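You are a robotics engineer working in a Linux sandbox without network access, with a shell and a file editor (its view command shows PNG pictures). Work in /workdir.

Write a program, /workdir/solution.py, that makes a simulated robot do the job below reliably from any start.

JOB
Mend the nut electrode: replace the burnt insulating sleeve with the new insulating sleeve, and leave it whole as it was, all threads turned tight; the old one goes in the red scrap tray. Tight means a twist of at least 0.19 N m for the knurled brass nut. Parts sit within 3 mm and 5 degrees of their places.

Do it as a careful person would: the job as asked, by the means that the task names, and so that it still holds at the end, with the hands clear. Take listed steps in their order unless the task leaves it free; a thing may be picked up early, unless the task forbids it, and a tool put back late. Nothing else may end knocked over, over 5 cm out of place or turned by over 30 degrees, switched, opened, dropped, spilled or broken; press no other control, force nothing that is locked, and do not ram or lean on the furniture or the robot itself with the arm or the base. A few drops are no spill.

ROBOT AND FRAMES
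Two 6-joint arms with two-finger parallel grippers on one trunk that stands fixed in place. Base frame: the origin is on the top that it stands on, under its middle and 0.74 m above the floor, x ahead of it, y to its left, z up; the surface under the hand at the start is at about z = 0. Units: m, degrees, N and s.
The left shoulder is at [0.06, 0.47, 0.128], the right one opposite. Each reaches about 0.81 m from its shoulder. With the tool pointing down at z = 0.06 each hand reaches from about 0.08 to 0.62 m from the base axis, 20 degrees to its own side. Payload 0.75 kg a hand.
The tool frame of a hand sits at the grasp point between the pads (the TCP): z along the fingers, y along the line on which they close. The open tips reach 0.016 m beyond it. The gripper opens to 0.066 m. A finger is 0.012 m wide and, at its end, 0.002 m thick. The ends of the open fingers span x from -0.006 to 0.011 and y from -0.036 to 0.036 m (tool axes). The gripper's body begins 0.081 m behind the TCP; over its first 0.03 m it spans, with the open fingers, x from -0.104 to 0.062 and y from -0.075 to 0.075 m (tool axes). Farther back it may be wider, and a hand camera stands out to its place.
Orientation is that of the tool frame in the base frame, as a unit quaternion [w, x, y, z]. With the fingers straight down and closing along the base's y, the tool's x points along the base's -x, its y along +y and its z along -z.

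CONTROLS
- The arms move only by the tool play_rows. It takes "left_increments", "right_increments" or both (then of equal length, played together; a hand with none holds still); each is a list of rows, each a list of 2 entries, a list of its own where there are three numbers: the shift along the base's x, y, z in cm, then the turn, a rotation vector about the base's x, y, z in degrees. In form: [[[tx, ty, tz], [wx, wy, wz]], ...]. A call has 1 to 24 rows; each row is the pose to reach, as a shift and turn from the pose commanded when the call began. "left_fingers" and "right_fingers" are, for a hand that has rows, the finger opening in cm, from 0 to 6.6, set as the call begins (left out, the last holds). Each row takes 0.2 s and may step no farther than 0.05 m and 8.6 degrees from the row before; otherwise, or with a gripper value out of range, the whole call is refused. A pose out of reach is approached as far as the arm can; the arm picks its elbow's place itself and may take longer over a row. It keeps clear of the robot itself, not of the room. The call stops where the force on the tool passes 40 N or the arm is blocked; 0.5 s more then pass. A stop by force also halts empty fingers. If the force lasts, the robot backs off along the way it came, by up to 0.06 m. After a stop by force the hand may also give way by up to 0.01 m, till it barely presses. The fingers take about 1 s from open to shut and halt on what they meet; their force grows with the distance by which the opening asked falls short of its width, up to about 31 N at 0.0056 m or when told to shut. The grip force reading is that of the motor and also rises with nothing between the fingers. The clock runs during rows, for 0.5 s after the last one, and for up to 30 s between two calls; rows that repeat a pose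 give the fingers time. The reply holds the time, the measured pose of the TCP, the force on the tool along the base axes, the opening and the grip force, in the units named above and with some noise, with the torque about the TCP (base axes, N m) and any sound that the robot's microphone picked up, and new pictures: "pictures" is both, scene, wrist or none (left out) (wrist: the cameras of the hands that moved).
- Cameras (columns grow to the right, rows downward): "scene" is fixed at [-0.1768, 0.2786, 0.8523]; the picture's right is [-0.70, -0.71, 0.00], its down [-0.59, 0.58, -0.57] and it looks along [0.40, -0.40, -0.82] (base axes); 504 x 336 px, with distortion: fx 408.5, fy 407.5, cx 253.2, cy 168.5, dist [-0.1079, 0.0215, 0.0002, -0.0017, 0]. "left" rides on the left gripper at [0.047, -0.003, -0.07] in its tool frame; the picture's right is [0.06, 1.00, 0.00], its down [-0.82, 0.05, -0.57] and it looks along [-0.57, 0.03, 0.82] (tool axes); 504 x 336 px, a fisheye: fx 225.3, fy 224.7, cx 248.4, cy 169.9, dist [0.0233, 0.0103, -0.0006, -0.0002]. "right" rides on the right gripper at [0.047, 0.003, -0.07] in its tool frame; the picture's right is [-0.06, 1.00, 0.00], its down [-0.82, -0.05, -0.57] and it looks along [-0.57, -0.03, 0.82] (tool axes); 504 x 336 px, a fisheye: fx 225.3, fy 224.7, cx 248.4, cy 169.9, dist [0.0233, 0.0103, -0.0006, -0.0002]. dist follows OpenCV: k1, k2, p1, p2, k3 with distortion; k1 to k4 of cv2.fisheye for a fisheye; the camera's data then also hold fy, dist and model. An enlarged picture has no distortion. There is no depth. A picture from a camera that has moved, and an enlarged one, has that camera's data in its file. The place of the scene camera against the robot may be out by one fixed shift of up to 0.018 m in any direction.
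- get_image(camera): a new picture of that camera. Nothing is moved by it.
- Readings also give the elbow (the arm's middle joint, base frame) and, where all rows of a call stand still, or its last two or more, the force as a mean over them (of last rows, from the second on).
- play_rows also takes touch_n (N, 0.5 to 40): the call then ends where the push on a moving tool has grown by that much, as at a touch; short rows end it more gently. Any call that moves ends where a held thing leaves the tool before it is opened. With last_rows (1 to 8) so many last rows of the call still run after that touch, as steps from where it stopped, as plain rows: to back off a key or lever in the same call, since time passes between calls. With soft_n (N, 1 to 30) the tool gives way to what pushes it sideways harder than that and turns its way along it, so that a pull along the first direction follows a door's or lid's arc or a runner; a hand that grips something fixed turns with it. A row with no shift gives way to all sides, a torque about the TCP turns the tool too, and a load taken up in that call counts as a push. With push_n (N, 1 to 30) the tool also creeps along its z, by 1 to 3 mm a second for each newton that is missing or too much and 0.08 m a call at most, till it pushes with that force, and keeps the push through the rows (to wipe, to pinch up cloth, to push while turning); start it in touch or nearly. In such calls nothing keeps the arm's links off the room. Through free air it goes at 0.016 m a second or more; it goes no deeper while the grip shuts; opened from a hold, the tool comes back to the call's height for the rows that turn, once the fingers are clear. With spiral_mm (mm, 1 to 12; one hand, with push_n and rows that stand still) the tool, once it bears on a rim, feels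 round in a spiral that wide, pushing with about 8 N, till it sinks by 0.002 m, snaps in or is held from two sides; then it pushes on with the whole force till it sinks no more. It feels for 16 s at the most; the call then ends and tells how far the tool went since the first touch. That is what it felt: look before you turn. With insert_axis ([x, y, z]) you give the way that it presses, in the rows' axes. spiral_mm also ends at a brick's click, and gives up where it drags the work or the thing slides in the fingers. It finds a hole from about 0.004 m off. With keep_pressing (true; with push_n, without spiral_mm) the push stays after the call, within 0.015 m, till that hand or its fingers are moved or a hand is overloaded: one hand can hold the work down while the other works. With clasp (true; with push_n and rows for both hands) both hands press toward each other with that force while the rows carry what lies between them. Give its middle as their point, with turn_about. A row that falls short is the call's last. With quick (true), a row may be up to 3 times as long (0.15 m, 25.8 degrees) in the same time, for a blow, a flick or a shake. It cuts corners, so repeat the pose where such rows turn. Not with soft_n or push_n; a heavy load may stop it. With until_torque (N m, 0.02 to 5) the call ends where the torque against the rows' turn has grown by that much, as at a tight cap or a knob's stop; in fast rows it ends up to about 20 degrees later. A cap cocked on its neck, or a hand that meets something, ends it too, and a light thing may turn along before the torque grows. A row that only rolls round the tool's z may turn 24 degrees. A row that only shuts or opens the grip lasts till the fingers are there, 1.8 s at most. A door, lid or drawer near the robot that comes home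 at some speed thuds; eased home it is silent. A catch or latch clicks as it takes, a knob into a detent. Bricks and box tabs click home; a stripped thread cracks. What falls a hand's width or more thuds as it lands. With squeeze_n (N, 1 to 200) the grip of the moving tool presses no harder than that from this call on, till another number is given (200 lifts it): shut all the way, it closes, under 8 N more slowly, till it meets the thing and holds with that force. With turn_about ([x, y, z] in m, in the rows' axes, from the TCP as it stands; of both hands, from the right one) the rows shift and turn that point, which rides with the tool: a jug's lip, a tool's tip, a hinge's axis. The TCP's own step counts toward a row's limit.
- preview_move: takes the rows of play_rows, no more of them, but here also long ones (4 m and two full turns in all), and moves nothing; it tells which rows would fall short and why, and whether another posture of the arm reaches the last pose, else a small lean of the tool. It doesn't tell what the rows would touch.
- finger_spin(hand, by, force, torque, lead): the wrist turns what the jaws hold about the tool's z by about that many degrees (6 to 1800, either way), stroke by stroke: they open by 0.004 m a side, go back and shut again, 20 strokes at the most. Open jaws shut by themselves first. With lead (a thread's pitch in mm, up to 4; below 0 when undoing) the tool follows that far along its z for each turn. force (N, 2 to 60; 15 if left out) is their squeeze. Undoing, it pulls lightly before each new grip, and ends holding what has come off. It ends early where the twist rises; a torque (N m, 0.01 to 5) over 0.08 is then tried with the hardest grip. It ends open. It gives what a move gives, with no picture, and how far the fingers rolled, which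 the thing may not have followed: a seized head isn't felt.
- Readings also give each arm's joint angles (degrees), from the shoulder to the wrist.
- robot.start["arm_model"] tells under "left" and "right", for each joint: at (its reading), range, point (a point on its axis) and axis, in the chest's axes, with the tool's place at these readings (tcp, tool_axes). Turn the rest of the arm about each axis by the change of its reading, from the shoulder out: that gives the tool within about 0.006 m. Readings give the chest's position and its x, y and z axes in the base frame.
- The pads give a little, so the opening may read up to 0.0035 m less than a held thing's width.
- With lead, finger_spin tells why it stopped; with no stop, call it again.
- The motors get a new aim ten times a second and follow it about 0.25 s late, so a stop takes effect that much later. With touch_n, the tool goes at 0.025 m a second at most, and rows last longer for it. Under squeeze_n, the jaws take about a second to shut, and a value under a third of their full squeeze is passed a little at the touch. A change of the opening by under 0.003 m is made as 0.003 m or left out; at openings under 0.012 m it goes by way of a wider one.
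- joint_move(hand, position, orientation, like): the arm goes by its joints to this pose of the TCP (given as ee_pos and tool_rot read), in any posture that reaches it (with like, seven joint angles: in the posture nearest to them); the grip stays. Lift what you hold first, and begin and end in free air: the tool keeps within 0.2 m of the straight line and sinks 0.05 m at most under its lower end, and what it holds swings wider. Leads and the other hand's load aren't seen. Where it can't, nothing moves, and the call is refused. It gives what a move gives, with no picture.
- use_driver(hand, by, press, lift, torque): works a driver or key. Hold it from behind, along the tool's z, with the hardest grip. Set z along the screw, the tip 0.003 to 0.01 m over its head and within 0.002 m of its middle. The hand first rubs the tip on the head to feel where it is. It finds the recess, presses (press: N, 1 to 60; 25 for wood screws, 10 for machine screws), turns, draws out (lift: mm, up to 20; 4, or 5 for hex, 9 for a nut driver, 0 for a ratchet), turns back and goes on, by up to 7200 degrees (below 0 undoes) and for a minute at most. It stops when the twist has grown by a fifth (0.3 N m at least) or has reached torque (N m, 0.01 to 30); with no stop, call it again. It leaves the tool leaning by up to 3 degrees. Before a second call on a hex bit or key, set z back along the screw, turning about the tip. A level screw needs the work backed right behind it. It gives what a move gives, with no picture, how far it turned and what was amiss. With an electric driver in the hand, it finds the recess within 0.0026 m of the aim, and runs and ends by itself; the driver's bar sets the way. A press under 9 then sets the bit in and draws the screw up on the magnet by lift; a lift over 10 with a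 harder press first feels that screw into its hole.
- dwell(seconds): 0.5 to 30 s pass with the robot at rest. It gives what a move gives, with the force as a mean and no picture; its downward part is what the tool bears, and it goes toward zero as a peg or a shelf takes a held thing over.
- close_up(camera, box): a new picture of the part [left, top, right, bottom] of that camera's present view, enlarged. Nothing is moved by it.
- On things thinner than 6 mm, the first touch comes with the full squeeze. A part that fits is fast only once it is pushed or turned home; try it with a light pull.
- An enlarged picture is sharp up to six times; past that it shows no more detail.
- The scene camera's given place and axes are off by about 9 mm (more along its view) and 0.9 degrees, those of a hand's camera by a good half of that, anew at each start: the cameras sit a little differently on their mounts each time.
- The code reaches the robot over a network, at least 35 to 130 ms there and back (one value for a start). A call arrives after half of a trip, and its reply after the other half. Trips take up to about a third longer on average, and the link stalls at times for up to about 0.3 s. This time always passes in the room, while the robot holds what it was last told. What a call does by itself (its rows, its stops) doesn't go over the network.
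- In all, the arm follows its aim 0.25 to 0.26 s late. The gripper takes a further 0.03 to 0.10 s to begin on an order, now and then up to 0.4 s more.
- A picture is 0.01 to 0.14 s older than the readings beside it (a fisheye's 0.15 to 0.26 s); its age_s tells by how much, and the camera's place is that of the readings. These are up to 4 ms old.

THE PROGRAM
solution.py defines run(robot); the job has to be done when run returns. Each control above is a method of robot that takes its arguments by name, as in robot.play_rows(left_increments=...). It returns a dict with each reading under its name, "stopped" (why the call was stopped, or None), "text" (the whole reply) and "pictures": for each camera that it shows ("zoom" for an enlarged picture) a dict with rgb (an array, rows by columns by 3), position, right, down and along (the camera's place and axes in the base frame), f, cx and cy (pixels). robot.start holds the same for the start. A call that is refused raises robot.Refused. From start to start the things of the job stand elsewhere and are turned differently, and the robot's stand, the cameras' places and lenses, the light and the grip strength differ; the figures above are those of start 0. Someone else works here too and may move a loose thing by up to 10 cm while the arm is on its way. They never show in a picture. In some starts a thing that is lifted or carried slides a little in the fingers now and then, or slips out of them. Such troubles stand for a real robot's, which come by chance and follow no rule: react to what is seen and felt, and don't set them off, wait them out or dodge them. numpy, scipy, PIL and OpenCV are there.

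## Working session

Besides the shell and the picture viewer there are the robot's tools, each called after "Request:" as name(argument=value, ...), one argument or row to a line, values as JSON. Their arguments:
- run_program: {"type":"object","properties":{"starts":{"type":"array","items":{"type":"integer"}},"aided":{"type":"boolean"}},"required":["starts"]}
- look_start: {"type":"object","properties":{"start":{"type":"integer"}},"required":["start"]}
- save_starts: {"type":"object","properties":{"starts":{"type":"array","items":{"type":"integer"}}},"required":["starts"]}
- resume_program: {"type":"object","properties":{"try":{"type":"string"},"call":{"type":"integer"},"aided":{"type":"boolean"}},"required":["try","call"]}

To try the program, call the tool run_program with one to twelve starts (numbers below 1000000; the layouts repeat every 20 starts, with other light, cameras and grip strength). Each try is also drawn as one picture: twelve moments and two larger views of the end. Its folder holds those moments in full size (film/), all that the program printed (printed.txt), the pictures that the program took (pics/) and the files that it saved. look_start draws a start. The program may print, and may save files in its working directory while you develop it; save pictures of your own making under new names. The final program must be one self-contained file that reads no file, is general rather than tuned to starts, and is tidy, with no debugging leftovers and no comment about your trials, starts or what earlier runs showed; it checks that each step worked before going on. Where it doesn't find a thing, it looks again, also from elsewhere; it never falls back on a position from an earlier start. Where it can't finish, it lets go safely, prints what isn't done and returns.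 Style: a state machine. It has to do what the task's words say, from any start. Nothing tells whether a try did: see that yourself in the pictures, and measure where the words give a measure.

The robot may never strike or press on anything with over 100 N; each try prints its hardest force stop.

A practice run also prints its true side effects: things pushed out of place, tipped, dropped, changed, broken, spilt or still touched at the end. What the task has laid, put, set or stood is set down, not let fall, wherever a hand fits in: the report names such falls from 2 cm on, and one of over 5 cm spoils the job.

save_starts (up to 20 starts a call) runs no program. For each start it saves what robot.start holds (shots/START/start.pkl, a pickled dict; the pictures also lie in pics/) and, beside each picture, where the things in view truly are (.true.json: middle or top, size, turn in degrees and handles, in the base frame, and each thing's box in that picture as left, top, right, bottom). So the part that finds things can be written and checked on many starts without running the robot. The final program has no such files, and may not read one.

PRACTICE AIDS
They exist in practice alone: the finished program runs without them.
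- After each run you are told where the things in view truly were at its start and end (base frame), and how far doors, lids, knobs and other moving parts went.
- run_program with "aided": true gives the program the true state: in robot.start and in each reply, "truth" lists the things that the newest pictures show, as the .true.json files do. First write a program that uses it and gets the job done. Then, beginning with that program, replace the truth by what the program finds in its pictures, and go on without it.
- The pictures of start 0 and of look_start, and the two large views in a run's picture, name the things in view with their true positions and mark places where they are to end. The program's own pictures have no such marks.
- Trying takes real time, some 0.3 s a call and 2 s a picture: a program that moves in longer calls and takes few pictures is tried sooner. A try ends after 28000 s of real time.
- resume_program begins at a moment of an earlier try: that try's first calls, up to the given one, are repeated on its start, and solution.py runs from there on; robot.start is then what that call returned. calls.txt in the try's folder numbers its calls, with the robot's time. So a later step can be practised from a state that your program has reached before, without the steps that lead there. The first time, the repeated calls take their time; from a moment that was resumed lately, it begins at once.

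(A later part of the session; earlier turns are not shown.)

```bash
cd /workdir && cat src/60_hand.py src/50_bench.py
```

```text
# ---------------------------------------------------------------- handling

WIDEST = 0.066
FULL_SQUEEZE = 200
MARGIN = 22 * MM
OVER_ALL = 0.07
TWISTS = np.arange(-105, 106, 15) * DEG
STEEPEST = 45 * DEG
LOOKOUT_HEIGHT = 0.32
LOOKOUTS = [(0.33, 65, 0), (0.33, 42, 85), (0.33, 35, 0), (0.31, 85, -40), (0.41, 62, -70), (0.41, 62, 70),
            (0.36, 15, 0)]


def pinching(place, yaw, slant):
    """The tool pose with the pads at a place and the fingers slanted toward the camera's heading."""
    return pointing_down(place, yaw) @ frame(axes=turn([0, -slant, 0])) @ frame(-PADS)


def tips_at(tool, height):
    return shifted(tool, UP * (height - carry(tool, TIPS)[2]))


class Hand(Eye):
    """An arm that gets about the bench and handles the things on it."""

    def play(self, aims, fingers=None, **options):
        super().play(aims, fingers, **options)
        if self.load and not self.holds(self.load):
            raise Trouble(f"the {self.load.name} has slipped from the fingers")

    def holds(self, part):
        return abs(self.opening - part.width) < 3.5 * MM

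    # ---- getting about

    def lookout(self, reach, inward, twist=0):
        """A pose high over the table, so many degrees round from straight ahead toward the middle."""
        angle = -np.sign(self.chain.shoulder[1]) * DEG
        place = self.chain.shoulder + reach * level(inward * angle)
        return pointing_down(np.r_[place[:2], LOOKOUT_HEIGHT], (inward + twist) * angle)

    @property
    def nearest_lookout(self):
        return self.lookout(0.33, abs(self.outward(self.tool[:3, 3])) / DEG)

    def retire(self):
        self.travel(self.nearest_lookout)
        self.move(self.lookout(*LOOKOUTS[-1]))

    def gaps(self, tool, opening, posts):
        """The room round the hand and its load, and lastly the room under the gripper's body."""
        points = hand_points(opening)
        body = carry(tool, points[points[:, 2] < -0.055])
        if self.load:
            points = np.vstack([points, carry(self.hold, self.load.outline())])
        return np.r_[self.bench.gaps(carry(tool, points), posts), body[:, 2].min()]

    def drawn_in(self, pose):
        """The pose, nearer to the shoulder."""
        place = pose[:3, 3]
        return shifted(pose, level(self.outward(place)) * min(0.3 - self.reach(place), 0))

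    def routes(self, goal):
        """Ways to a pose as lists of poses: higher and higher, and then drawn in as well."""
        ends = self.tool, goal
        for detour in (False, True):
            for height in np.arange(min(pose[2, 3] for pose in ends), LOOKOUT_HEIGHT + 0.02, 0.015):
                up, over = (shifted(pose, UP * max(height - pose[2, 3], 0)) for pose in ends)
                route = [up] + [self.drawn_in(up), self.drawn_in(over)] * detour + [over]
                yield [pose for pose, last in zip(route, [ends[0]] + route)
                       if min(np.abs(pose - other).max() for other in (last, goal)) > 4 * MM] + [goal]

    def travel(self, goal, **options):
        """Go to a pose by the first way that keeps clear of everything, or else by the clearest."""
        opening, posts, ways = max(self.opening, options.get("fingers", 0)), self.bench.posts(), []
        wanted = np.minimum(np.min([self.gaps(end, opening, posts) for end in (self.tool, goal)], 0), MARGIN)
        for route in self.routes(goal):
            stops = [self.joints_for(pose) for pose in route]
            if any(stop is None for stop in stops):
                continue
            path = np.vstack([np.linspace(a, b, 14) for a, b in zip([self.joints] + stops, stops)])
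            gaps = np.min([self.gaps(self.chain.pose(q + self.offsets), opening, posts) for q in path], 0)
            ways.append((np.maximum(wanted - gaps, 0).sum(), stops))
            if ways[-1][0] < 3 * MM:
                break
        if not ways:
            raise Trouble(f"the {self.side} hand can't reach {goal[:3, 3].round(3)}")
        for stop in min(ways, key=lambda way: way[0] + MM * len(way[1]))[1]:
            self.sweep(stop, **options)

    def rise(self, height):
        self.move(shifted(self.tool, UP * height))

    def best_pose(self, choices, opening, but=None):
        """Of some (tool pose, drawback) choices, the pose in reach that leaves the hand most room."""
        posts, costs = self.bench.posts(but), []
        for tool, drawback in choices:
            if all(self.joints_for(shifted(tool, UP * rise)) is not None for rise in (0, 0.06)):
                lacks = np.maximum(30 * MM - self.gaps(tool, opening, posts), 0)
                costs.append(((lacks ** 2).sum() + drawback ** 2, tool))
        if not costs:
            raise Trouble(f"the {self.side} hand can't reach {choices[0][0][:3, 3].round(3)}")
        return min(costs, key=lambda entry: entry[0])[1]

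    # ---- taking

    def grasps(self, part, pose, goal):
        """The (tool pose, drawback) choices for taking a part that is to go to a goal. Far out the
        fingers slant outward, and they slant with a part that leans, so that it can be stood up."""
        pinch, slant = carry(pose, UP * part.pinch), min(lean(pose), STEEPEST)
        around = [(self.outward(pinch) + twist, 6 * MM * abs(twist)) for twist in TWISTS]
        if upright(pose):
            far = max(self.reach(place) + 0.4 * (place[2] + part.pinch) for place in (pose[:3, 3], goal))
            slant = np.interp(far, [0.56, 0.6], [0, 10 * DEG])
            return [(pinching(pinch, yaw, slant), drawback) for yaw, drawback in around]
        if lean(pose) > 165 * DEG:
            ways = [(yaw, slant, drawback) for yaw, drawback in around]
        else:
            ways = [(bearing(-side * pose[:3, 2]), side * slant, 0) for side in (1, -1)]
        ways += [(yaw, 0, drawback + 26 * MM * slant / STEEPEST) for yaw, _, drawback in ways]
        return [(pinching(pinch, yaw, slant), drawback) for yaw, slant, drawback in ways]

    def reach_for(self, part, goal):
        """Bring the open fingers round a part, going by a close look at it. Returns its pose."""
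        bench, pose = self.bench, self.bench.pose_of(part)
        opening = min(part.width + 0.024, WIDEST)
        grasp = self.best_pose(self.grasps(part, pose, goal), opening, part)
        if part not in bench.stack:
            self.travel(tips_at(grasp, max(OVER_ALL, part.span(pose)[1] + MARGIN)), fingers=opening)
            self.glance()
        for _ in range(3):
            self.travel(tips_at(grasp, part.span(pose)[1] + 0.014), fingers=opening)
            if part in bench.stack:
                self.recalibrate()
            pose = self.locate(part, 2 * MM if part in bench.stack else 14 * MM)
            grasp = min((tool for tool, _ in self.grasps(part, pose, goal)),
                        key=lambda tool: np.linalg.norm(step_between(self.tool, tool)[3:]))
            if flat_distance(self.tool[:3, 3], grasp[:3, 3]) < 5 * MM:
                break
        self.glide(grasp, PADS)
        if self.tool[2, 3] - grasp[2, 3] > 4 * MM:
            raise Trouble(f"the fingers met something on the way down to the {part.name}")
        return pose

    def shut_on(self, part, pose):
        self.grip(0.0, squeeze_n=FULL_SQUEEZE)
        if not self.holds(part):
            raise Trouble(f"the fingers shut to {self.opening / MM:.0f} mm, not on the {part.name}")
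        self.load, self.hold = part, inverse(self.tool) @ pose
        self.hold[1, 3] = 0.0

    def draw_out(self, place, height):
        """Draw the load up a shaft at a place till its foot is seen to be that high."""
        for _ in range(4):
            if self.foot[2] < height and not self.slide_to(np.r_[place[:2], height + 2 * MM], force=7.0):
                raise Trouble(f"the {self.load.name} sticks")
            self.measure_load()
            if self.foot[2] > height - 2 * MM:
                return
        raise Trouble(f"the {self.load.name} keeps sliding in the fingers")

    # ---- putting

    @property
    def askew(self):
        """How far the load's top leans from the line of the fingers toward the camera."""
        return np.arctan2(self.hold[0, 2], -self.hold[2, 2])

    @property
    def quarter_turns(self):
        """How the load can be put down as it is held: 0 is upright, 1 or -1 lying, 2 or -2 upturned."""
        return np.sign(self.askew) * ((abs(self.askew) + 35 * DEG) // (90 * DEG))

    @property
    def foot(self):
        """The place under the load's foot, at the height of its lowest point."""
        pose = self.tool @ self.hold
        return np.r_[pose[:2, 3], self.load.span(pose)[0]]

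    def placing(self, place, yaw):
        """The tool pose that has the load at rest with its foot at a place."""
        tool, angle = pointing_down((0, 0, 0), yaw), self.quarter_turns * np.pi / 2
        axis = carry(tool, [np.sin(angle), 0, -np.cos(angle)])
        tool = frame(axes=swing((tool @ self.hold)[:3, 2], axis) @ tool[:3, :3])
        pose = tool @ self.hold
        return shifted(tool, place - np.r_[pose[:2, 3], self.load.span(pose)[0]])

    def hover(self, place, height):
        """Bring the load that high over a place, with the hand turned so as to fit down there.
        What can't stand yet is laid crosswise, where slanted fingers can take it best."""
        twists = TWISTS[np.abs(TWISTS) > 70 * DEG] if self.quarter_turns else TWISTS
        choices = [(self.placing(place, self.outward(place) + twist), 6 * MM * twist) for twist in twists]
        self.travel(shifted(self.best_pose(choices, self.opening + 0.016), UP * (height - place[2])))

    def slide_to(self, place, **options):
        """Bring the load's foot straight up or down to a place. False if something is in the way."""
        return self.glide(self.placing(place, heading(self.tool)), self.hold[:3, 3], **options)

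    def lower_to(self, place, within):
        """Lower the load till it bears on something. True if that is at the height of this place."""
        if self.slide_to(place - UP * 12 * MM):
            raise Trouble(f"the {self.load.name} finds nothing to bear on")
        if self.foot[2] - place[2] > within:
            self.measure_load()
        return self.foot[2] - place[2] < within

    def set_down(self, place):
        if not self.lower_to(place, 6 * MM):
            raise Trouble(f"the {self.load.name} met something on the way down")

    def press_home(self, seat):
        """Lower the load onto its seat, wiggling it in where it catches."""
        for radius in np.array([0, 0.8, 1.2, 1.6, 2.0]) * DEG:
            if radius:
                self.wiggle(radius)
            if self.lower_to(seat, 3.5 * MM):
                return
        raise Trouble(f"the {self.load.name} doesn't go home")

    def let_go(self):
        """Stop pressing and open the fingers a little."""
        self.load = None
        self.follow([self.joints])
        self.grip(min(self.opening + 0.016, WIDEST), squeeze_n=FULL_SQUEEZE)

    def back_off(self, height):
        """Take the open fingers up till they are clear of that height."""
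        self.move(tips_at(self.tool, height + 0.018))


# ---------------------------------------------------------------- what is where

CELL = 5 * MM
TABLE_CORNER = np.array([-0.1, -0.6])
TABLE_CELLS = np.dstack(np.mgrid[:160, :240, :1][..., 0]) * CELL + np.r_[TABLE_CORNER, 0]
TRUNK = [(0, 0, 0.055, 0.06), (0, 0, 0.03, 1.0)]


class Bench:
    """What is known of the things on the table, and of the room between them."""

    def __init__(self):
        self.calibration = Calibration()
        self.old = Thing("burnt sleeve", "black", OLD_SLEEVE, (0, 90), seat=50, pinch=30, width=17)
        self.new = Thing("new sleeve", "orange", NEW_SLEEVE, (0, 90), seat=50, pinch=30, width=17)
        self.pin = Thing("guide pin", "black", PIN, (0, 90), seat=68, pinch=40, width=7.5)
        self.head = Thing("copper head", "copper", HEAD, (0, 90, 180), seat=70, pinch=21, width=26)
        self.nut = Thing("brass nut", "brass", NUT, (0, 90, 180), seat=60, pinch=10, width=43, knurl=0.4)
        self.ring = Thing("spatter ring", "white", RING, seat=80, pinch=9, width=50.5)
        self.holder = Thing("pin holder", "grey", HOLDER)
        self.tray = Thing("scrap tray", "red", TRAY)
        self.mended = [self.new, self.pin, self.head, self.nut, self.ring]
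        self.stack = [self.old] + self.mended[1:]
        self.things = [self.tray, self.holder, self.old] + self.mended
        self.bare = np.zeros(TABLE_CELLS.shape[:2], bool)
        self.room = np.zeros(self.bare.shape)

    # ---- the things

    def axis(self, height=0.0):
        return self.calibration.electrode[:3, 3] + UP * height

    def top(self):
        return max([BODY_TOP] + [part.seat + part.height for part in self.stack])

    def rest(self, part):
        """Where a part's foot comes to rest when it is put on the electrode."""
        return self.axis(part.seat + THREAD_LENGTH * (part is self.nut))

    def goes_on_top(self, part):
        return part in self.mended[len(self.stack):][:1] or (part is self.old and not self.stack)

    def put_on(self, part):
        part.pose = None
        self.stack.append(part)

    def forget(self, thing):
        thing.pose = None
        if thing in self.stack:
            self.stack.remove(thing)

    def pose_of(self, thing):
        return frame(self.axis(thing.seat)) if thing in self.stack else thing.pose

    def placed(self, but=None):
        """The things whose places are known, each with its pose."""
        poses = [(thing, self.pose_of(thing)) for thing in self.things if thing is not but]
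        return [(thing, pose) for thing, pose in poses if pose is not None]

    def floor(self, place):
        """The height of what is under a place: the base plate, the tray's floor or the table."""
        for pose, size in ((self.calibration.electrode, PLATE), (self.tray.pose, TRAY_INSIDE)):
            if pose is not None and (np.abs(carry(inverse(pose), place)) < size)[:2].all():
                return size[2]
        return 0.0

    def scrapped(self):
        pose = self.old.pose
        return pose is not None and self.floor(carry(pose, self.old.middle)) == TRAY_INSIDE[2]

    # ---- the room between them

    def posts(self, but=None):
        """Upright cylinders (x, y, radius, top) that hold all known obstacles."""
        posts = TRUNK + [(*self.axis()[:2], 0.02, BODY_TOP)]
        for y in (-0.028, 0.028):
            posts.append((*carry(self.calibration.electrode, (0, y, 0))[:2], 0.055, 0.015))
        for thing, pose in self.placed(but):
            points, middle = carry(pose, thing.outline()), carry(pose, thing.middle)
            posts.append((*middle[:2], flat_distance(points, middle).max(), points[:, 2].max()))
        return np.array(posts)

    def note_table(self, scan):
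        self.bare |= scan.shows("table", TABLE_CELLS.reshape(-1, 3)).reshape(self.bare.shape)
        self.chart()

    def chart(self):
        """Find each cell's distance from the large areas that are neither bare nor known."""
        unknown = ~self.bare
        for x, y, radius, _ in self.posts():
            unknown &= flat_distance(TABLE_CELLS, (x, y, 0)) > radius
        disc = cv2.getStructuringElement(cv2.MORPH_ELLIPSE, (13, 13))
        unknown = cv2.morphologyEx(unknown.astype(np.uint8), cv2.MORPH_OPEN, disc)
        outside, inside = (cv2.distanceTransform(m, cv2.DIST_L2, 5) for m in (1 - unknown, unknown))
        self.room = np.clip(outside - inside, -30, 60) * CELL

    def room_at(self, points):
        cells = np.clip((points[..., :2] - TABLE_CORNER) / CELL + 0.5, 0, np.array(self.room.shape) - 1)
        return self.room[tuple(cells.astype(int).T)]

    def gaps(self, points, posts):
        """The points' least distance from each post, from the table, and from the unknown areas.
        What stands on those is taken to lean back like the leaflet."""
        beside = flat_distance(points[:, None, :2], posts[:, :2]) - posts[:, 2]
        above = points[:, 2:] - posts[:, 3]
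        outside = np.hypot(np.maximum(beside, 0), np.maximum(above, 0))
        apart = outside + np.minimum(np.maximum(beside, above), 0)
        unknown = 0.9 * (self.room_at(points) + 0.5 * points[:, 2])
        return np.r_[apart.min(0), points[:, 2].min(), unknown.min()]

    def free_spot(self, arm, extra):
        """A bare spot in easy reach, near the electrode, with room for the hand and some extra."""
        cells = TABLE_CELLS[cv2.erode(self.bare.astype(np.uint8), square(13)) > 0]
        if not len(cells):
            raise Trouble("no bare table is known")
        posts = self.posts()
        beside = flat_distance(cells[:, None, :2], posts[:, :2]) - posts[:, 2]
        wanted = np.interp(posts[:, 3], [0.015, 0.04, 0.065, 0.09], [0.045, 0.065, 0.07, 0.11])
        reach = arm.reach(cells)
        lacks = np.c_[extra + wanted - beside, extra + 0.09 - self.room_at(cells), 0.04 - cells[:, 0],
                      0.25 - reach, reach - 0.49]
        return cells[np.argmin(flat_distance(cells, self.axis()) + 10 * np.maximum(lacks, 0).sum(1))]
```

```bash
cd /workdir && cat src/20_vision.py src/25_scan.py src/30_chain.py
```

```text
# ---------------------------------------------------------------- pictures and model fitting

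class View:
    """A picture with its lens model and the camera's pose as the robot reads it."""

    def __init__(self, picture):
        self.rgb = np.asarray(picture["rgb"])
        self.size = np.array(self.rgb.shape[1::-1])
        self.f = np.array([picture["f"], picture.get("fy", picture["f"])], float)
        self.centre = np.array([picture["cx"], picture["cy"]], float)
        self.model = picture.get("model")
        self.dist = np.array(picture.get("dist", ()), float)
        u, _, v = np.linalg.svd(np.array([picture[k] for k in ("right", "down", "along")]).T)
        self.pose = frame(picture["position"], u @ v)
        smooth = cv2.GaussianBlur(self.rgb.astype(np.float32), (0, 0), 0.7)
        red, green, blue = np.log(smooth + 25).transpose(2, 0, 1)
        self.tones = np.dstack([(red + green + blue) / 3, red - blue, 2 * green - red - blue])

    def project(self, points):
        points = np.atleast_2d(points)
        if self.model == "fisheye":
            radius = np.hypot(points[:, 0], points[:, 1]) + 1e-12
            angle = np.arctan2(radius, points[:, 2])
            bent = angle * np.polyval(np.r_[self.dist[::-1], 1], angle ** 2)
            flat = points[:, :2] * (bent / radius)[:, None]
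        else:
            flat = points[:, :2] / np.maximum(points[:, 2:], 1e-4)
            if self.model == "radial":
                square = (flat ** 2).sum(1, keepdims=True)
                flat = flat * (1 + self.dist[0] * square + self.dist[1] * square ** 2)
        return flat * self.f + self.centre

    def rays(self, pixels):
        flat = (np.atleast_2d(pixels) - self.centre) / self.f
        bent = np.linalg.norm(flat, axis=1, keepdims=True) + 1e-12
        factors = {"fisheye": self.dist, "radial": self.dist[:2]}.get(self.model, np.zeros(1))
        plain = bent
        for _ in range(8):
            plain = bent / np.polyval(np.r_[factors[::-1], 1], plain ** 2)
        angle = plain if self.model == "fisheye" else np.arctan(plain)
        return np.c_[flat / bent * np.sin(angle), np.cos(angle)]

    def inside(self, pixels, margin=0):
        return ((pixels >= margin) & (pixels <= self.size - 1 - margin)).all(-1)

    def sample(self, image, pixels):
        pixels = pixels.astype(np.float32)
        return cv2.remap(image, pixels[..., 0], pixels[..., 1], cv2.INTER_LINEAR,
                         borderMode=cv2.BORDER_REPLICATE)


def hidden_by(solids, points):
    """Which points (camera frame) lie behind any of the (shapes, pose) solids."""
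    hidden = np.zeros(len(points), bool)
    for shapes, pose in solids:
        back = inverse(pose)
        local = carry(back, points)
        for shape in shapes:
            hidden |= shape.hides(back[:3, 3], local)
    return hidden


def visible_edges(view, shapes, pose, others, gap=5):
    """The model's visible edge points in the camera frame, with their pixels and normals."""
    spacing = max(gap * np.linalg.norm(pose[:3, 3]) / view.f[0], 0.5 * MM)
    eye = inverse(pose)[:3, 3]
    points, tangents, outward = (np.vstack(p) for p in zip(*(s.outline(eye, spacing) for s in shapes)))
    probes = carry(pose, points + outward * 0.1 * MM)
    points, tangents = carry(pose, points), tangents @ pose[:3, :3].T
    pixels = view.project(points)
    seen = view.inside(pixels, 4) & (points[:, 2] > 0.01)
    seen[seen] = ~hidden_by([(shapes, pose)] + list(others), probes[seen])
    along = unit(view.project(points + tangents * 0.01 * MM) - pixels)
    return points[seen], pixels[seen], along[seen, ::-1] * [1, -1], seen


def edge_offsets(view, pixels, normals, reach):
    """For each point, the offset along its normal of the likeliest edge, and that edge's strength."""
    steps = np.arange(-reach - 1.5, reach + 1.6, 0.5)
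    lines = pixels[:, None] + steps[None, :, None] * normals[:, None]
    side = (normals[:, ::-1] * [1, -1])[:, None]
    tones = sum(view.sample(view.tones, lines + k * side) for k in (-1.5, 0, 1.5)) / 3
    slope = np.linalg.norm(tones[:, 2:] - tones[:, :-2], axis=2)
    before, middle, after = slope[:, :-2], slope[:, 1:-1], slope[:, 2:]
    steps = steps[2:-2]
    peak = (middle >= before) & (middle > after)
    score = peak * np.sqrt(middle) * np.exp(-(steps / reach) ** 2)
    at = np.arange(len(pixels)), score.argmax(1)
    shift = 0.25 * (after[at] - before[at]) / (2 * middle[at] - before[at] - after[at] + 1e-9)
    return steps[at[1]] + np.clip(shift, -0.25, 0.25), middle[at] * peak[at]


def best_shift(view, pixels, normals, reach):
    """The shift in pixels that lays the model's edges best on the picture's, and how well."""
    shrink = max(1.0, reach / 14)
    tones = cv2.GaussianBlur(view.tones, (0, 0), 0.7 * shrink)
    across, down = (cv2.Sobel(tones, cv2.CV_32F, *d, scale=shrink / 8) for d in ((1, 0), (0, 1)))
    xx, xy, yy = (across ** 2).sum(2), (across * down).sum(2), (down ** 2).sum(2)
    field = np.dstack([xx - yy, 2 * xy]) / (xx + yy + 0.02 ** 2)[..., None]
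    steps = np.arange(-reach, reach + 0.1, shrink)
    shifts = np.dstack(np.meshgrid(steps, steps)).reshape(-1, 2)
    places = pixels[:, None] + shifts[None]
    doubled = np.c_[normals[:, 0] ** 2 - normals[:, 1] ** 2, 2 * normals[:, 0] * normals[:, 1]]
    scores = ((view.sample(field, places) * doubled[:, None]).sum(2) * view.inside(places)).mean(0)
    return shifts[scores.argmax()], scores.max()


def spread(shift, tilt, axes=np.eye(3)):
    """The information matrix of a pose known to these shifts and turns along the given axes."""
    scaled = np.kron(np.eye(2), axes) / np.r_[np.ones(3) * shift, np.ones(3) * tilt]
    return scaled @ scaled.T


def pixel_jacobian(view, points, normals, origin):
    here = view.project(points)
    rate = np.stack([((view.project(points + 1e-6 * e) - here) * normals).sum(1) / 1e-6
                     for e in np.eye(3)], axis=1)
    return np.c_[rate, np.cross(points - origin, rate)]


class Fit:
    """A fitted pose, the share of the model's edges that were found, and what they tell of it."""

    def __init__(self, pose, support=0.0, information=np.zeros((6, 6))):
        self.pose, self.support, self.information = pose, support, information


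def best_of(fits):
    return max(fits, key=lambda fit: fit.support)


def fit_model(view, shapes, guess, trust, others=(), search=0.0, start=None, riders=(), knurl=0.0):
    """Fit a model's edges to a picture. Poses are in the camera frame, and trust is the information
    matrix of the guess. The others may hide the model, and so may the riders, which sit on it."""

    def edges(pose):
        return visible_edges(view, shapes, pose, list(others) + [(s, pose @ at) for s, at in riders])

    pose = guess if start is None else start
    scale = view.f[0] / np.linalg.norm(pose[:3, 3])
    if search * scale > 3:
        points, pixels, normals, _ = edges(pose)
        if len(points) < 15:
            return Fit(guess)
        shift, _ = best_shift(view, pixels, normals, search * scale)
        middle = points.mean(0)
        ray = view.rays(view.project(middle) + shift)[0]
        pose = shifted(pose, ray * np.linalg.norm(middle) - middle)
    slack = max(1.2, knurl * scale)
    for reach in np.maximum([10, 7, 5, 4, 3, 2.5, 2, 2], 1.67 * slack):
        points, pixels, normals, _ = edges(pose)
        if len(points) < 15:
            return Fit(guess)
        offsets, strength = edge_offsets(view, pixels, normals, reach)
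        jacobian = pixel_jacobian(view, points, normals, pose[:3, 3])
        clear = strength ** 2 / (strength ** 2 + 0.04 ** 2) / (0.5 * reach) ** 2
        pull = trust @ step_between(pose, guess)
        step = np.zeros(6)
        for _ in range(4):
            weights = clear / (1 + ((offsets - jacobian @ step) / (0.35 * reach)) ** 2) ** 2
            information = jacobian.T * weights @ jacobian
            step = np.linalg.solve(information + trust, jacobian.T * weights @ offsets + pull)
        pose = nudged(pose, step)
    found = (np.abs(offsets - jacobian @ step) < slack) & (strength > 0.015)
    return Fit(pose, found.sum() / max(len(found), 60), information)



# ---------------------------------------------------------------- colours

COLOURS = {
    "table": lambda light, warm, green: (np.hypot(warm, green) < 0.045) & (light > -1.1),
    "blue": lambda light, warm, green: (warm < -0.4) & (light > -1.4),
    "grey": lambda light, warm, green: (warm > -0.42) & (warm < -0.16) & (light > -0.8),
    "white": lambda light, warm, green: (warm > -0.3) & (warm < -0.06) & (light > 0),
    "black": lambda light, warm, green: (np.abs(warm) < 0.4) & (light < -0.6),
    "brass": lambda light, warm, green: (warm > 0.35) & (green > 0.45 * warm),
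    "orange": lambda light, warm, green: (warm > 0.35) & (green > 0.05 * warm) & (green < 0.45 * warm),
    "copper": lambda light, warm, green: (warm > 0.35) & (green < 0.05 * warm) & (green > -0.5 * warm),
    "red": lambda light, warm, green: (warm > 0.5) & (green < -0.5 * warm),
}


def log_level(value):
    """The logarithm of a pixel value, with the camera's flattening of highlights undone."""
    return np.log(value + 6) + 1.2e-5 * np.maximum(value - 170, 0) ** 2


def square(size):
    return np.ones((size, size), np.uint8)


def patches(mask, smallest):
    """The connected patches of a mask that have at least so many pixels."""
    _, labels, stats, _ = cv2.connectedComponentsWithStats(mask)
    return [labels == label for label in np.flatnonzero(stats[1:, cv2.CC_STAT_AREA] >= smallest) + 1]


class Blob:
    """A patch of one colour: its pixels' rays from the camera, and how much bare ground borders it."""

    def __init__(self, eye, rays, pixel_angle, bordered):
        self.eye, self.rays, self.pixel_angle, self.bordered = eye, rays, pixel_angle, bordered

    def points(self, height):
        return self.eye + self.rays * (height - self.eye[2]) / self.rays[:, 2:]

    def area(self, height):
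        return ((self.points(height) - self.eye) ** 2).sum() * self.pixel_angle ** 2

    def rectangle(self, height):
        """The middle of the smallest rectangle round it, its sides, and the heading of the longer."""
        middle, sides, angle = cv2.minAreaRect(self.points(height)[:, :2].astype(np.float32))
        return np.r_[middle, 0], np.sort(sides), (angle + 90 * (sides[1] > sides[0])) * DEG

    def middle(self, height):
        return self.rectangle(height)[0]


class Scan:
    """A whole picture from a hand camera, with its colours taken relative to the table's.
    If the table's tint is not known yet, it is taken from the table just before the robot."""

    def __init__(self, view, camera, tint=None):
        self.view, self.camera = view, camera
        pixels = np.dstack(np.meshgrid(*map(np.arange, view.size)))
        self.rays = (view.rays(pixels.reshape(-1, 2)) @ camera[:3, :3].T).reshape(view.rgb.shape)
        self.downward = self.rays[..., 2] < -0.4
        smooth = cv2.GaussianBlur(view.rgb.astype(np.float32), (0, 0), 0.8)
        red, green, blue = log_level(smooth).transpose(2, 0, 1)
        tints, light = np.dstack([red - blue, green - blue]), (red + green + blue) / 3
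        lit = self.downward & (light > log_level(60)) & (red < log_level(250))
        if tint is None:
            ahead = camera[0, 3] - camera[2, 3] * self.rays[..., 0] / np.minimum(self.rays[..., 2], -0.4)
            tint = np.median(tints[lit & (self.rays[..., 2] < -0.85) & (ahead > 0.02) & (ahead < 0.22)], 0)
        self.tint = tint
        plain = lit & (np.linalg.norm(tints - tint, axis=2) < 0.04)
        ceiling = np.where(blue < log_level(230), log_level(255), np.inf)
        warm, green = (channel - np.minimum(blue + t, ceiling) for channel, t in zip((red, green), tint))
        shades = light - np.median(light[plain] if plain.any() else light), warm, 2 * green - warm
        self.masks = {colour: cv2.morphologyEx((rule(*shades) & self.downward).astype(np.uint8),
                                               cv2.MORPH_OPEN, square(3))
                      for colour, rule in COLOURS.items()}
        self.masks["table"] = sum(patches(self.masks["table"], 1500), np.zeros(view.rgb.shape[:2], np.uint8))

    def blobs(self, colour):
        ground = (self.masks["table"] | self.masks["blue"] | self.masks["red"]) > 0
        for patch in patches(cv2.morphologyEx(self.masks[colour], cv2.MORPH_CLOSE, square(5)), 20):
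            near, far = (cv2.dilate(patch.astype(np.uint8), square(size)) for size in (9, 17))
            bordered = ground[far > near].sum() / max((far > near).sum(), 1)
            yield Blob(self.camera[:3, 3], self.rays[patch], 1 / self.view.f[0], bordered)

    def shows(self, colour, points):
        """Which of these places have that colour."""
        pixels = self.view.project(carry(inverse(self.camera), points))
        column, row = np.clip(pixels.round(), 0, self.view.size - 1).astype(int).T
        return (self.masks[colour][row, column] > 0) & self.view.inside(pixels)

# ---------------------------------------------------------------- kinematics

def read_pose(reading, side):
    w, x, y, z = reading[side + "_tool_rot"]
    return frame(reading[side + "_ee_pos"], Rotation.from_quat([x, y, z, w]).as_matrix())


class Chain:
    """The six moving joints of one arm, in radians."""

    def __init__(self, start, side):
        model = start["arm_model"][side]
        self.moving = [i for i, (low, high) in enumerate(model["range"]) if high > low]
        chest = frame(start["chest position"], np.array(start["chest axes"]).T)
        self.zero = np.array(model["at"])[self.moving] * DEG
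        self.limits = np.array(model["range"])[self.moving] * DEG
        self.points = carry(chest, np.array(model["point"])[self.moving])
        self.axes = unit(np.array(model["axis"])[self.moving]) @ chest[:3, :3].T
        u, _, v = np.linalg.svd(np.array(model["tool_axes"]).T)
        self.tool = chest @ frame(model["tcp"], u @ v)
        self.shoulder = self.points[1]

    @property
    def handed(self):
        """1 if the last joint counts anticlockwise, seen from behind the tool; else -1."""
        return -np.sign(self.axes[5] @ self.tool[:3, 2])

    def forward(self, joints):
        """The tool's pose and its Jacobian."""
        rotations = Rotation.from_rotvec(self.axes * (joints - self.zero)[:, None]).as_matrix()
        pose, points, axes = np.eye(4), [], []
        for rotation, point, axis in zip(rotations, self.points, self.axes):
            points.append(carry(pose, point))
            axes.append(pose[:3, :3] @ axis)
            pose = pose @ frame(point - rotation @ point, rotation)
        pose = pose @ self.tool
        return pose, np.c_[np.cross(axes, pose[:3, 3] - np.array(points)), axes].T

    def pose(self, joints):
        return self.forward(joints)[0]

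    def solve(self, pose, joints):
        """The joints near the given ones that put the tool there, or None."""
        for _ in range(60):
            here, jacobian = self.forward(joints)
            error = step_between(here, pose)
            if np.abs(error).max() < 1e-6:
                return joints
            step = np.linalg.solve(jacobian.T @ jacobian + 1e-6 * np.eye(6), jacobian.T @ error)
            joints = joints + step / max(1.0, np.abs(step).max() / 0.4)
            joints[2] = max(joints[2], self.limits[2, 0])
        return None

    def best_joints(self, pose, joints):
        """The joints that agree best with a rounded pose reading and rounded joint readings."""
        weights = np.r_[[1 / (0.02 * MM)] * 3, [1 / (0.04 * DEG)] * 9]
        best = joints
        for _ in range(2):
            here, jacobian = self.forward(best)
            best = best + np.linalg.lstsq(np.vstack([jacobian, np.eye(6)]) * weights[:, None],
                                          np.r_[step_between(here, pose), joints - best] * weights)[0]
        return best
```

```bash
cd /workdir && cat src/40_arm.py; cat dev/logger.py; cat mk.sh dev/tr.sh dev/res.py dev/ed.py; ls dev runs | head -150
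```

```text
# ---------------------------------------------------------------- arms

SIDES = ("left", "right")


class Trouble(Exception):
    """A step did not work."""


class Missing(Trouble):
    def __init__(self, thing):
        super().__init__(f"the {thing.name} isn't where it should be")
        self.thing = thing


def pointing_down(place, yaw):
    """The tool pose with the fingers down and the hand camera looking along this heading."""
    return frame(place, turn(UP * yaw) @ np.diag([-1.0, 1.0, -1.0]))


def heading(tool):
    return bearing(-tool[:3, 0])


class Calibration:
    """A Kalman filter for each arm's joint offsets and camera mount and the electrode's place."""

    def __init__(self):
        arm = np.r_[np.array([1, 0.7, 0.7, 3, 3, 3]) * DEG, [4 * MM] * 3, [0.4 * DEG] * 3]
        self.state = np.zeros(27)
        self.covariance = np.diag(np.r_[arm, arm, 0.03, 0.03, 20 * DEG] ** 2)

    @property
    def electrode(self):
        return frame(np.r_[self.state[24:26], 0], turn(UP * self.state[26]))

    def suppose(self, electrode):
        """Take this for the electrode's pose, unless that has been measured already."""
        if self.covariance[26, 26] > (10 * DEG) ** 2:
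            self.state[24:] = *electrode[:2, 3], bearing(electrode[:3, 0])

    def loosen(self, slot):
        """Allow for the change of an arm's offsets with posture and load."""
        self.covariance[slot:slot + 6, slot:slot + 6] += np.eye(6) * (0.02 * DEG) ** 2

    def linearise(self, predict):
        """The pose that predict() gives, and its Jacobian by the state."""
        pose, state, columns = predict(), self.state, []
        for nudge in np.eye(len(state)) * 1e-6:
            self.state = state + nudge
            columns.append(step_between(pose, predict()) / 1e-6)
        self.state = state
        return pose, np.array(columns).T

    def update(self, predict, fit):
        floor = np.linalg.inv(spread(0.1 * MM, 0.04 * DEG))
        noise = np.linalg.inv(fit.information / 9 + spread(0.1, 1)) + floor
        before = self.state
        for _ in range(3):
            pose, jacobian = self.linearise(predict)
            gain = self.covariance @ jacobian.T @ np.linalg.inv(
                jacobian @ self.covariance @ jacobian.T + noise)
            self.state = before + gain @ (step_between(pose, fit.pose) + jacobian @ (self.state - before))
        self.covariance = self.covariance - gain @ jacobian @ self.covariance


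class Arm:
    """One arm, moved in true coordinates, with its joints' friction allowed for."""

    def __init__(self, robot, side, calibration):
        self.robot, self.side, self.calibration = robot, side, calibration
        self.slot = 12 * SIDES.index(side)
        self.chain = Chain(robot.start, side)
        self.lens = View(robot.start["pictures"][side])
        self.given_mount = inverse(read_pose(robot.start, side)) @ self.lens.pose
        self.joints = self.chain.zero
        self.take(robot.start)
        self.aim, self.adrift = self.joints, True
        self.way = np.zeros(6)
        self.extra = np.zeros(6)

    def take(self, reply):
        near = np.array(reply[self.side + "_joint angles"])[self.chain.moving] * DEG
        self.joints = self.chain.best_joints(read_pose(reply, self.side), near)
        self.opening = reply[self.side + "_gripper_width"]
        self.push = reply[self.side + "_wrist_force"][2]
        self.twist = reply[self.side + "_torque"][2]

    @property
    def offsets(self):
        return self.calibration.state[self.slot:self.slot + 6]

    @property
    def mount(self):
        error = self.calibration.state[self.slot + 6:self.slot + 12]
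        return self.given_mount @ frame(error[:3], turn(error[3:]))

    @property
    def tool(self):
        return self.chain.pose(self.joints + self.offsets)

    @property
    def camera(self):
        return self.tool @ self.mount

    @property
    def rolled(self):
        return self.aim[5] * self.chain.handed

    def reach(self, places):
        return flat_distance(places, self.chain.shoulder)

    def outward(self, place):
        """The heading from the shoulder to a place, which leaves the wrist unturned there."""
        return bearing(place - self.chain.shoulder)

    def joints_for(self, pose):
        """The joint readings that truly put the tool there, or None if it is out of reach."""
        seed = self.chain.zero.copy()
        turned = self.outward(pose[:3, 3]) - self.outward(self.chain.tool[:3, 3])
        seed[0] += turned * self.chain.axes[0, 2]
        here, jacobian = self.chain.forward(seed)
        seed[5] += step_between(here, pose)[3:] @ jacobian[3:, 5]
        joints = self.chain.solve(pose, seed)
        if joints is None:
            return None
        joints = (joints - self.offsets + np.pi) % (2 * np.pi) - np.pi
        low, high = self.chain.limits.T + np.array([[3, 3, 12, 3, 0, 3], [-3] * 6]) * DEG
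        bent_wrist = joints[4] > 25 * DEG
        return joints if bent_wrist and (joints > low).all() and (joints < high).all() else None

    def play(self, aims, fingers=None, **options):
        """Command these joint aims, one to a row."""
        for first in range(0, len(aims), 24):
            part = aims[first:first + 24]
            origin = self.chain.pose(self.aim)
            steps = [step_between(origin, self.chain.pose(aim)) for aim in part]
            options[self.side + "_increments"] = [[(s[:3] * 100).tolist(), (s[3:] / DEG).tolist()]
                                                  for s in steps]
            if fingers is not None:
                options[self.side + "_fingers"] = fingers * 100
            reply = self.robot.play_rows(**options)
            self.take(reply)
            self.aim = part[-1]
            if reply["stopped"] or "out of reach" in reply["text"]:
                self.aim, self.adrift = self.joints, True
                raise Trouble(f"the {self.side} hand was stopped: {reply['stopped'] or 'out of reach'}")

    def anchor(self):
        """Make the commanded pose a known one. In free air only."""
        pose = self.chain.pose(self.joints)
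        x, y, z, w = Rotation.from_matrix(pose[:3, :3]).as_quat()
        self.aim, self.adrift = self.joints, False
        self.take(self.robot.joint_move(hand=self.side, position=pose[:3, 3].tolist(),
                                        orientation=[w, x, y, z]))

    def lag(self, joints, way):
        """How far each joint's aim has to lie beyond its place when it turns this way (+1 or -1)."""
        reach = np.linalg.norm((self.chain.pose(joints)[:3, 3] - self.chain.shoulder)[:2])
        sag = np.array([0, 0.33 - 3.0 * reach, -0.5, 0, 0, 0])
        friction = np.array([0.25, 0.18 + reach, 0.48, 0.08, 0.12, 0.3])
        return (sag + friction * way) * DEG

    def learn(self, share=1.0):
        """Note how far the joints rest from where the lag puts them. In free air only."""
        extra = np.clip(self.aim - self.joints - self.lag(self.joints, self.way), -1.5 * DEG, 1.5 * DEG)
        self.extra = self.extra + share * (extra - self.extra)

    def follow(self, path, **options):
        """Go through these joint readings, one to a row."""
        held, aims = self.joints, []
        for joints in path:
            step = np.where(np.abs(joints - held) > 0.03 * DEG, joints - held, 0)
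            way = np.where(step != 0, np.sign(step), self.way)
            self.extra = self.extra * np.where(way != self.way, [0.4, 0.4, 1, 0.4, 1, 0.4], 1)
            self.way, held = way, held + step
            aims.append(held + self.lag(held, way) + self.extra)
        self.play(aims + aims[-1:], **options)

    def sweep(self, joints, **options):
        """Turn all joints evenly to these readings, through free air."""
        start = self.joints
        poses = [self.chain.pose(q) for q in np.linspace(start, joints, 9)]
        steps = np.array([step_between(a, b) for a, b in zip(poses, poses[1:])])
        count = int(1 + 8 * np.linalg.norm(steps.reshape(-1, 2, 3) / [[0.025], [5.5 * DEG]], axis=2).max())
        shares = np.arange(1, count + 1) / count
        shares = shares - 0.3 * np.sin(2 * np.pi * shares) / (2 * np.pi)
        self.follow(start + np.outer(shares, joints - start), **options)
        self.learn()

    def move(self, goal, **options):
        joints = self.joints_for(goal)
        if joints is None:
            raise Trouble(f"the {self.side} hand can't reach {goal[:3, 3].round(3)}")
        self.sweep(joints, **options)

    def step(self, goal, point, rise):
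        """Rise or sink a little, and steer a point of the tool onto the upright line through its goal.
        The joints stick and jump, so small errors are left alone. Returns which joints moved."""
        tool, jacobian = self.chain.forward(self.joints + self.offsets)
        here, before = carry(tool, point), self.joints
        jacobian[:3] += np.cross(jacobian[3:].T, here - tool[:3, 3]).T
        axes = np.kron(np.eye(2), turn(-UP * self.outward(here)))
        error = axes @ np.r_[carry(goal, point) - here, step_between(tool, goal)[3:]]
        error *= np.abs(error) > np.r_[0.5 * MM, 0.5 * MM, 0, 0.8 * DEG, 0.8 * DEG, 2.5 * DEG]
        error = np.r_[0.8 * error[:2], rise, 0.6 * error[3:]]
        used = np.ones(6, bool)
        if not error[[1, 3]].any():
            used[[0, 3]], self.way[[0, 3]], self.extra[[0, 3]] = False, 0, 0
        weights = 1 / np.r_[0.2 * MM, 0.2 * MM, 0.5 * MM, 0.5 * DEG, 0.5 * DEG, 1.5 * DEG]
        worth_reversing = np.array([0.12, 0.3, 0.1, 0.05, 0, 1]) * DEG
        for _ in range(3):
            change = np.linalg.lstsq(axes @ jacobian * used * weights[:, None], error * weights)[0]
            used &= (change * self.way > 0) | (np.abs(change) > worth_reversing)
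        self.follow([self.joints + change * used])
        return (self.joints - before) * self.way > 0.05 * DEG

    def glide(self, goal, point, stride=4 * MM, force=5.0):
        """Go up or down to a tool pose in short steered steps. False if something is in the way."""
        target = carry(goal, point)
        sense = np.sign(target[2] - carry(self.tool, point)[2])
        pushes, short = [-2.0 * sense], 0.0
        for _ in range(60):
            height = carry(self.tool, point)[2]
            left = (target[2] - height) * sense
            if left < 0.8 * MM:
                return True
            wanted = min(left, stride) + short
            moved = self.step(goal, point, wanted * sense)
            made = (carry(self.tool, point)[2] - height) * sense
            resisted = (np.median(pushes[-3:]) - self.push) * sense
            if resisted > force and made < 0.7 * wanted or wanted - made > 8 * MM:
                return False
            if resisted < 0.5 * force:
                self.learn(np.where(moved, 0.4, 1.0))
                pushes.append(self.push)
                short = 0.0
            else:
                short = np.clip(wanted - made, 0.0, 3 * MM)
        return False

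    def settle(self, goal, point, within=0.7 * MM):
        """Steer a point of the tool to its goal nearby, in free air."""
        for _ in range(5):
            miss = carry(goal, point) - carry(self.tool, point)
            rise = miss[2] * (abs(miss[2]) > 2 * MM)
            if np.linalg.norm(miss[:2]) < within and not rise:
                return
            self.learn(np.where(self.step(goal, point, rise), 0.4, 1.0))

    def wiggle(self, radius):
        """Swing the wrist round in a spiral, so that what it presses on a rim finds the hole."""
        shares = np.arange(1, 21) / 20
        swings = np.zeros((20, 6))
        swings[:, 3:5] = [radius * share * level(6 * np.pi * share)[:2] for share in shares]
        self.play(list(self.aim + swings) + [self.aim] * 2)

    def roll(self, angle, **options):
        """Turn the last joint alone, anticlockwise from above, so that the tool keeps its axis."""
        count = int(1 + abs(angle) / (21 * DEG))
        steps = np.arange(1, count + 1)[:, None] / count * np.r_[np.zeros(5), angle * self.chain.handed]
        self.way[5] = np.sign(steps[-1, 5])
        self.play(list(self.aim + steps) + [self.aim + steps[-1]], **options)

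    def grip(self, opening, **options):
        self.play([self.aim] * 2, opening, **options)

import pickle, time, traceback, sys, copy
np.set_printoptions(precision=2, suppress=True, linewidth=170)
LOG=[]; SNAP={}; DEV={'note':{}}
TRUE={'burnt sleeve':'burnt insulating sleeve','new sleeve':'new insulating sleeve','guide pin':'black guide pin','copper head':'copper head','brass nut':'knurled brass nut','spatter ring':'white spatter ring','pin holder':'pin holder','scrap tray':'red scrap tray'}
def mmdeg(v): return np.r_[v[:3]*1000,v[3:]/DEG]
def extra(r): return [l for l in r['text'].split('\n') if l and not any(l.startswith(a) for a in ('time','left_','right_','chest','left joints','right joints','stops so','hardest'))]
class Logged:
    def __init__(s,robot):
        s._r=robot; s.start=robot.start; s.Refused=robot.Refused; s.truth={}; s.job=None; s.base=0; s.time=0
        LOG.append(('start',{},robot.start,{})); s.see(robot.start)
    def see(s,r):
        for t in r.get('truth',[]): s.truth[t['name']]=t
        s.time=r.get('time',s.time)
    def __getattr__(s,name):
        f=getattr(s._r,name)
        def g(**k):
            j=s.job; pre={a.side:dict(camera=a.camera,tool=a.tool,mount=a.mount,joints=a.joints,aim=a.aim,opening=a.opening,load=a.load and a.load.name,hold=a.hold,tint=a.tint) for a in j.hands}
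            r=f(**k); s.see(r)
            if extra(r) and name=='play_rows': say('   !',extra(r))
            LOG.append((name,copy.deepcopy(k),r,dict(pre,note=dict(DEV['note']),E=j.bench.calibration.electrode,state=DEV.get('state'),placed={t.name:p for t,p in j.bench.placed()})))
            return r
        return g
TRACE=open('trace.txt','w'); _print=print
def print(*a,**k): _print(*a,**k); _print(*a,file=TRACE,flush=True)
def say(*a): _print('%4d'%(len(LOG)-1+DEV['robot'].base),*a,file=TRACE,flush=True)
def truth(thing):
    t=DEV['robot'].truth.get(TRUE[thing.name]); return '' if not t else 'T %s z%s tilt %s yaw %s'%(t['centre'][:2],t.get('foot_top_z',[0])[0],t.get('tilt'),t.get('yaw'))
def wrap(cls,name,before=None,after=None):
    f=getattr(cls,name)
    def g(self,*a,**k):
        c=before(self,*a,**k) if before else None
        r=f(self,*a,**k)
        if after: after(self,r,c,*a,**k)
        return r
    g.__name__=name; setattr(cls,name,g)
_best=best_of
def best_of(fits):
    f=_best(fits); DEV['fit']=f; return f
def _note(**k): DEV['note']=k
def _seen(h,r,c,t,gs,*a,**k):
    p=h.camera@DEV['fit'].pose; g=min(gs,key=lambda g:np.linalg.norm(g[:3,3]-p[:3,3])+0.03*np.linalg.norm(g[:3,2]-p[:3,2])) if len(gs)!=3 else gs[1]
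    say('   see' if r is not None else '   NOT see',t.name,'held' if h.load is t else '','%.2f'%DEV['fit'].support,'n%d'%len(gs) if len(gs)!=3 else '',(p[:3,3]-g[:3,3])*1000,'lean %.1f'%(lean(p)/DEG),'at',p[:3,3]*1000,truth(t))
wrap(Eye,'match',lambda h,t,g,*a,**k:_note(look=t.name,guess=g[len(g)//2],guesses=g),_seen)
wrap(Eye,'measure_base',lambda h,*a,**k:(_note(look='base'),inverse(h.camera)@h.calibration.electrode)[1],lambda h,r,c,*a,**k:say('   plate',h.side,'%.2f'%DEV['fit'].support,mmdeg(step_between(c,DEV['fit'].pose)),'E',h.bench.axis()[:2]*1000))
wrap(Eye,'measure_fingers',lambda h:_note(look='fingers'),lambda h,r,c:say('   fingers',h.side,'%.2f'%DEV['fit'].support))
wrap(Eye,'find',None,lambda h,r,c,t,s:r is not None and say('   found',t.name,r[:3,3]*1000,'was',t.pose is not None and t.pose[:2,3]*1000,truth(t)))
wrap(Hand,'shut_on',None,lambda h,r,c,t,*a,**k:say('   shut',t.name,'%.1f'%(h.opening*1000),'hold',h.hold[:3,3]*1000,'askew %.0f'%(h.askew/DEG),'j',(h.joints/DEG).round()))
wrap(Hand,'best_pose',None,lambda h,r,c,f,o,but=None:say('   heading %.0f twist %.0f tilt %.0f'%(heading(r)/DEG,((heading(r)-h.outward(r[:3,3]))/DEG+180)%360-180,180-lean(r)/DEG),'gap %.0f room gap %.0f'%(h.gaps(r,o,h.bench.posts(but))[:-3].min()*1000,h.gaps(r,o,h.bench.posts(but))[-2]*1000),'at',(r[:3,3]*1000).round()))
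wrap(Arm,'glide',lambda h,*a,**k:len(LOG),lambda h,r,c,g,p,*a,**k:say('   glide',r,len(LOG)-c,'miss',(carry(h.tool,p)-carry(g,p))*1000,'push',h.push))
wrap(Arm,'wiggle',lambda h,r:h.tool[2,3],lambda h,r,c,rad:say('   WIGGLE %.1f sank %.1f'%(rad/DEG,(c-h.tool[2,3])*1000),'push',h.push))
wrap(Arm,'roll',None,lambda h,r,c,a,**k:h.load and (abs(a)<10*DEG or abs(a)>19*DEG or h.twist>0.2) and say('   roll %.0f twist %.2f'%(a/DEG,h.twist),truth(h.load)))
def snapshot(j):
    r=j.robot; j.robot=None
    for h in j.hands: h.robot=None
    d=dict(bench=j.bench.__dict__,job=j.__dict__)
    import io
    class P(pickle.Pickler):
        def reducer_override(s,o):
            if type(o).__module__==Job.__module__ and type(o).__name__ in globals() and not isinstance(o,type) and not callable(o): return (dict,({'__class__':type(o).__name__},),None,None,iter(o.__dict__.items()))
            return NotImplemented
    b=io.BytesIO(); P(b).dump(j); j.robot=r
    for h in j.hands: h.robot=r
    return b.getvalue()
def restore(data):
    memo={}
    def build(o):
        if id(o) in memo: return memo[id(o)]
        if isinstance(o,dict) and '__class__' in o:
            x=memo[id(o)]=object.__new__(globals()[o['__class__']]); x.__dict__.update({k:build(v) for k,v in o.items() if k!='__class__'}); return x
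        if isinstance(o,list): x=memo[id(o)]=[]; x+=map(build,o); return x
        return o
    src=pickle.loads(data); return build(src)
STATES=[n for n,f in vars(Job).items() if callable(f) and f.__code__.co_argcount==1 and n not in ('run','missing','wanted_next','__init__','hand_for','off_axis','nut_height','destination')]
def _enter(n):
    def before(j):
        DEV['state']=n
        if n=='choose':
            SNAP[len(LOG)-1+j.robot.base]=snapshot(j)
        else: say('==',n,j.part and j.part.name,'t=%.0f'%j.robot.time)
    return before
for _n in STATES: wrap(Job,_n,_enter(_n))
def run(robot):
    robot=DEV['robot']=Logged(robot); t0=time.time()
    try:
        if 'RESUME' in globals():
            import base64,zlib
            j=restore(zlib.decompress(base64.b64decode(RESUME[1]))); robot.base=RESUME[0]; j.robot=robot
            for h in j.hands: h.robot=robot
        else: j=Job(robot)
        robot.job=j
        if 'experiment' in globals(): experiment(j)
        else: j.run()
    except Exception: print(traceback.format_exc()[-700:])
    pickle.dump(LOG,open('log.pkl','wb')); pickle.dump(SNAP,open('snap.pkl','wb')); print('real time',round(time.time()-t0))
#!/bin/sh
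cd /workdir; cat src/*.py "$@" dev/logger.py > solution.py; python3 -m py_compile solution.py; date
#!/bin/sh
# tr.sh RUN FROM TO
awk -v a=$2 -v b=$3 '($1+0>=a && $1+0<=b) || ($1+0==0 && on){print} {if($1+0>0) on=($1+0>=a && $1+0<=b)}' /workdir/runs/$1/trace.txt | sed 's/; the commanded.*//; s/  */ /g' | cut -c1-170
import pickle,sys,base64,zlib
S=pickle.load(open(f'/workdir/runs/{sys.argv[1]}/snap.pkl','rb'))
if len(sys.argv)<3: print(sorted(S)); sys.exit()
c=int(sys.argv[2]); open('/tmp/res.py','w').write('RESUME=(%d,%r)\n'%(c,base64.b64encode(zlib.compress(S[c])).decode()))
def sub(f,a,b,n=1):
    s=open(f).read(); assert s.count(a)>=1,(f,a); open(f,'w').write(s.replace(a,b) if n==0 else s.replace(a,b,n))
dev:
c1.py
c2.py
c3.py
c4.py
c5.py
calls.py
common.py
e1.py
e10.py
e11.py
e12.py
e2.py
e3.py
e4.py
e5.py
e6.py
e7.py
e8.py
e9.py
ed.py
h1.py
j1.py
j2.py
j3.py
l1.py
l2.py
l3.py
logger.py
m1.py
m2.py
n1.py
n2.py
obs.py
old
pick.py
res.py
s1.py
s2.py
s3.py
s4.py
s5.py
s6.py
show.py
t1.py
t2.py
t3.py
t4.py
tr.sh
v1.py
v2.py
v3.py
x_survey.py
x_torque.py
xlib.py

runs:
002_start8
003_start8
004_start1
004_start8
005_start0
006_start0
006_start2
007_start2
008_start0
009_start0
010_start0
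011_start0
012_start0
013_start0
013_start1
014_start0
015_start0
015_start20
015_start40
015_start60
016_start0
016_start20
016_start40
017_start0
017_start13
017_start14
017_start2
018_start0
018_start13
018_start14
018_start3
018_start5
018_start9
019_start0
019_start13
019_start14
019_start3
019_start5
019_start9
020_start14
021_start121
021_start122
021_start124
021_start126
021_start127
021_start128
021_start130
021_start131
021_start132
021_start133
021_start134
021_start137
022_start121
023_start130
023_start131
```

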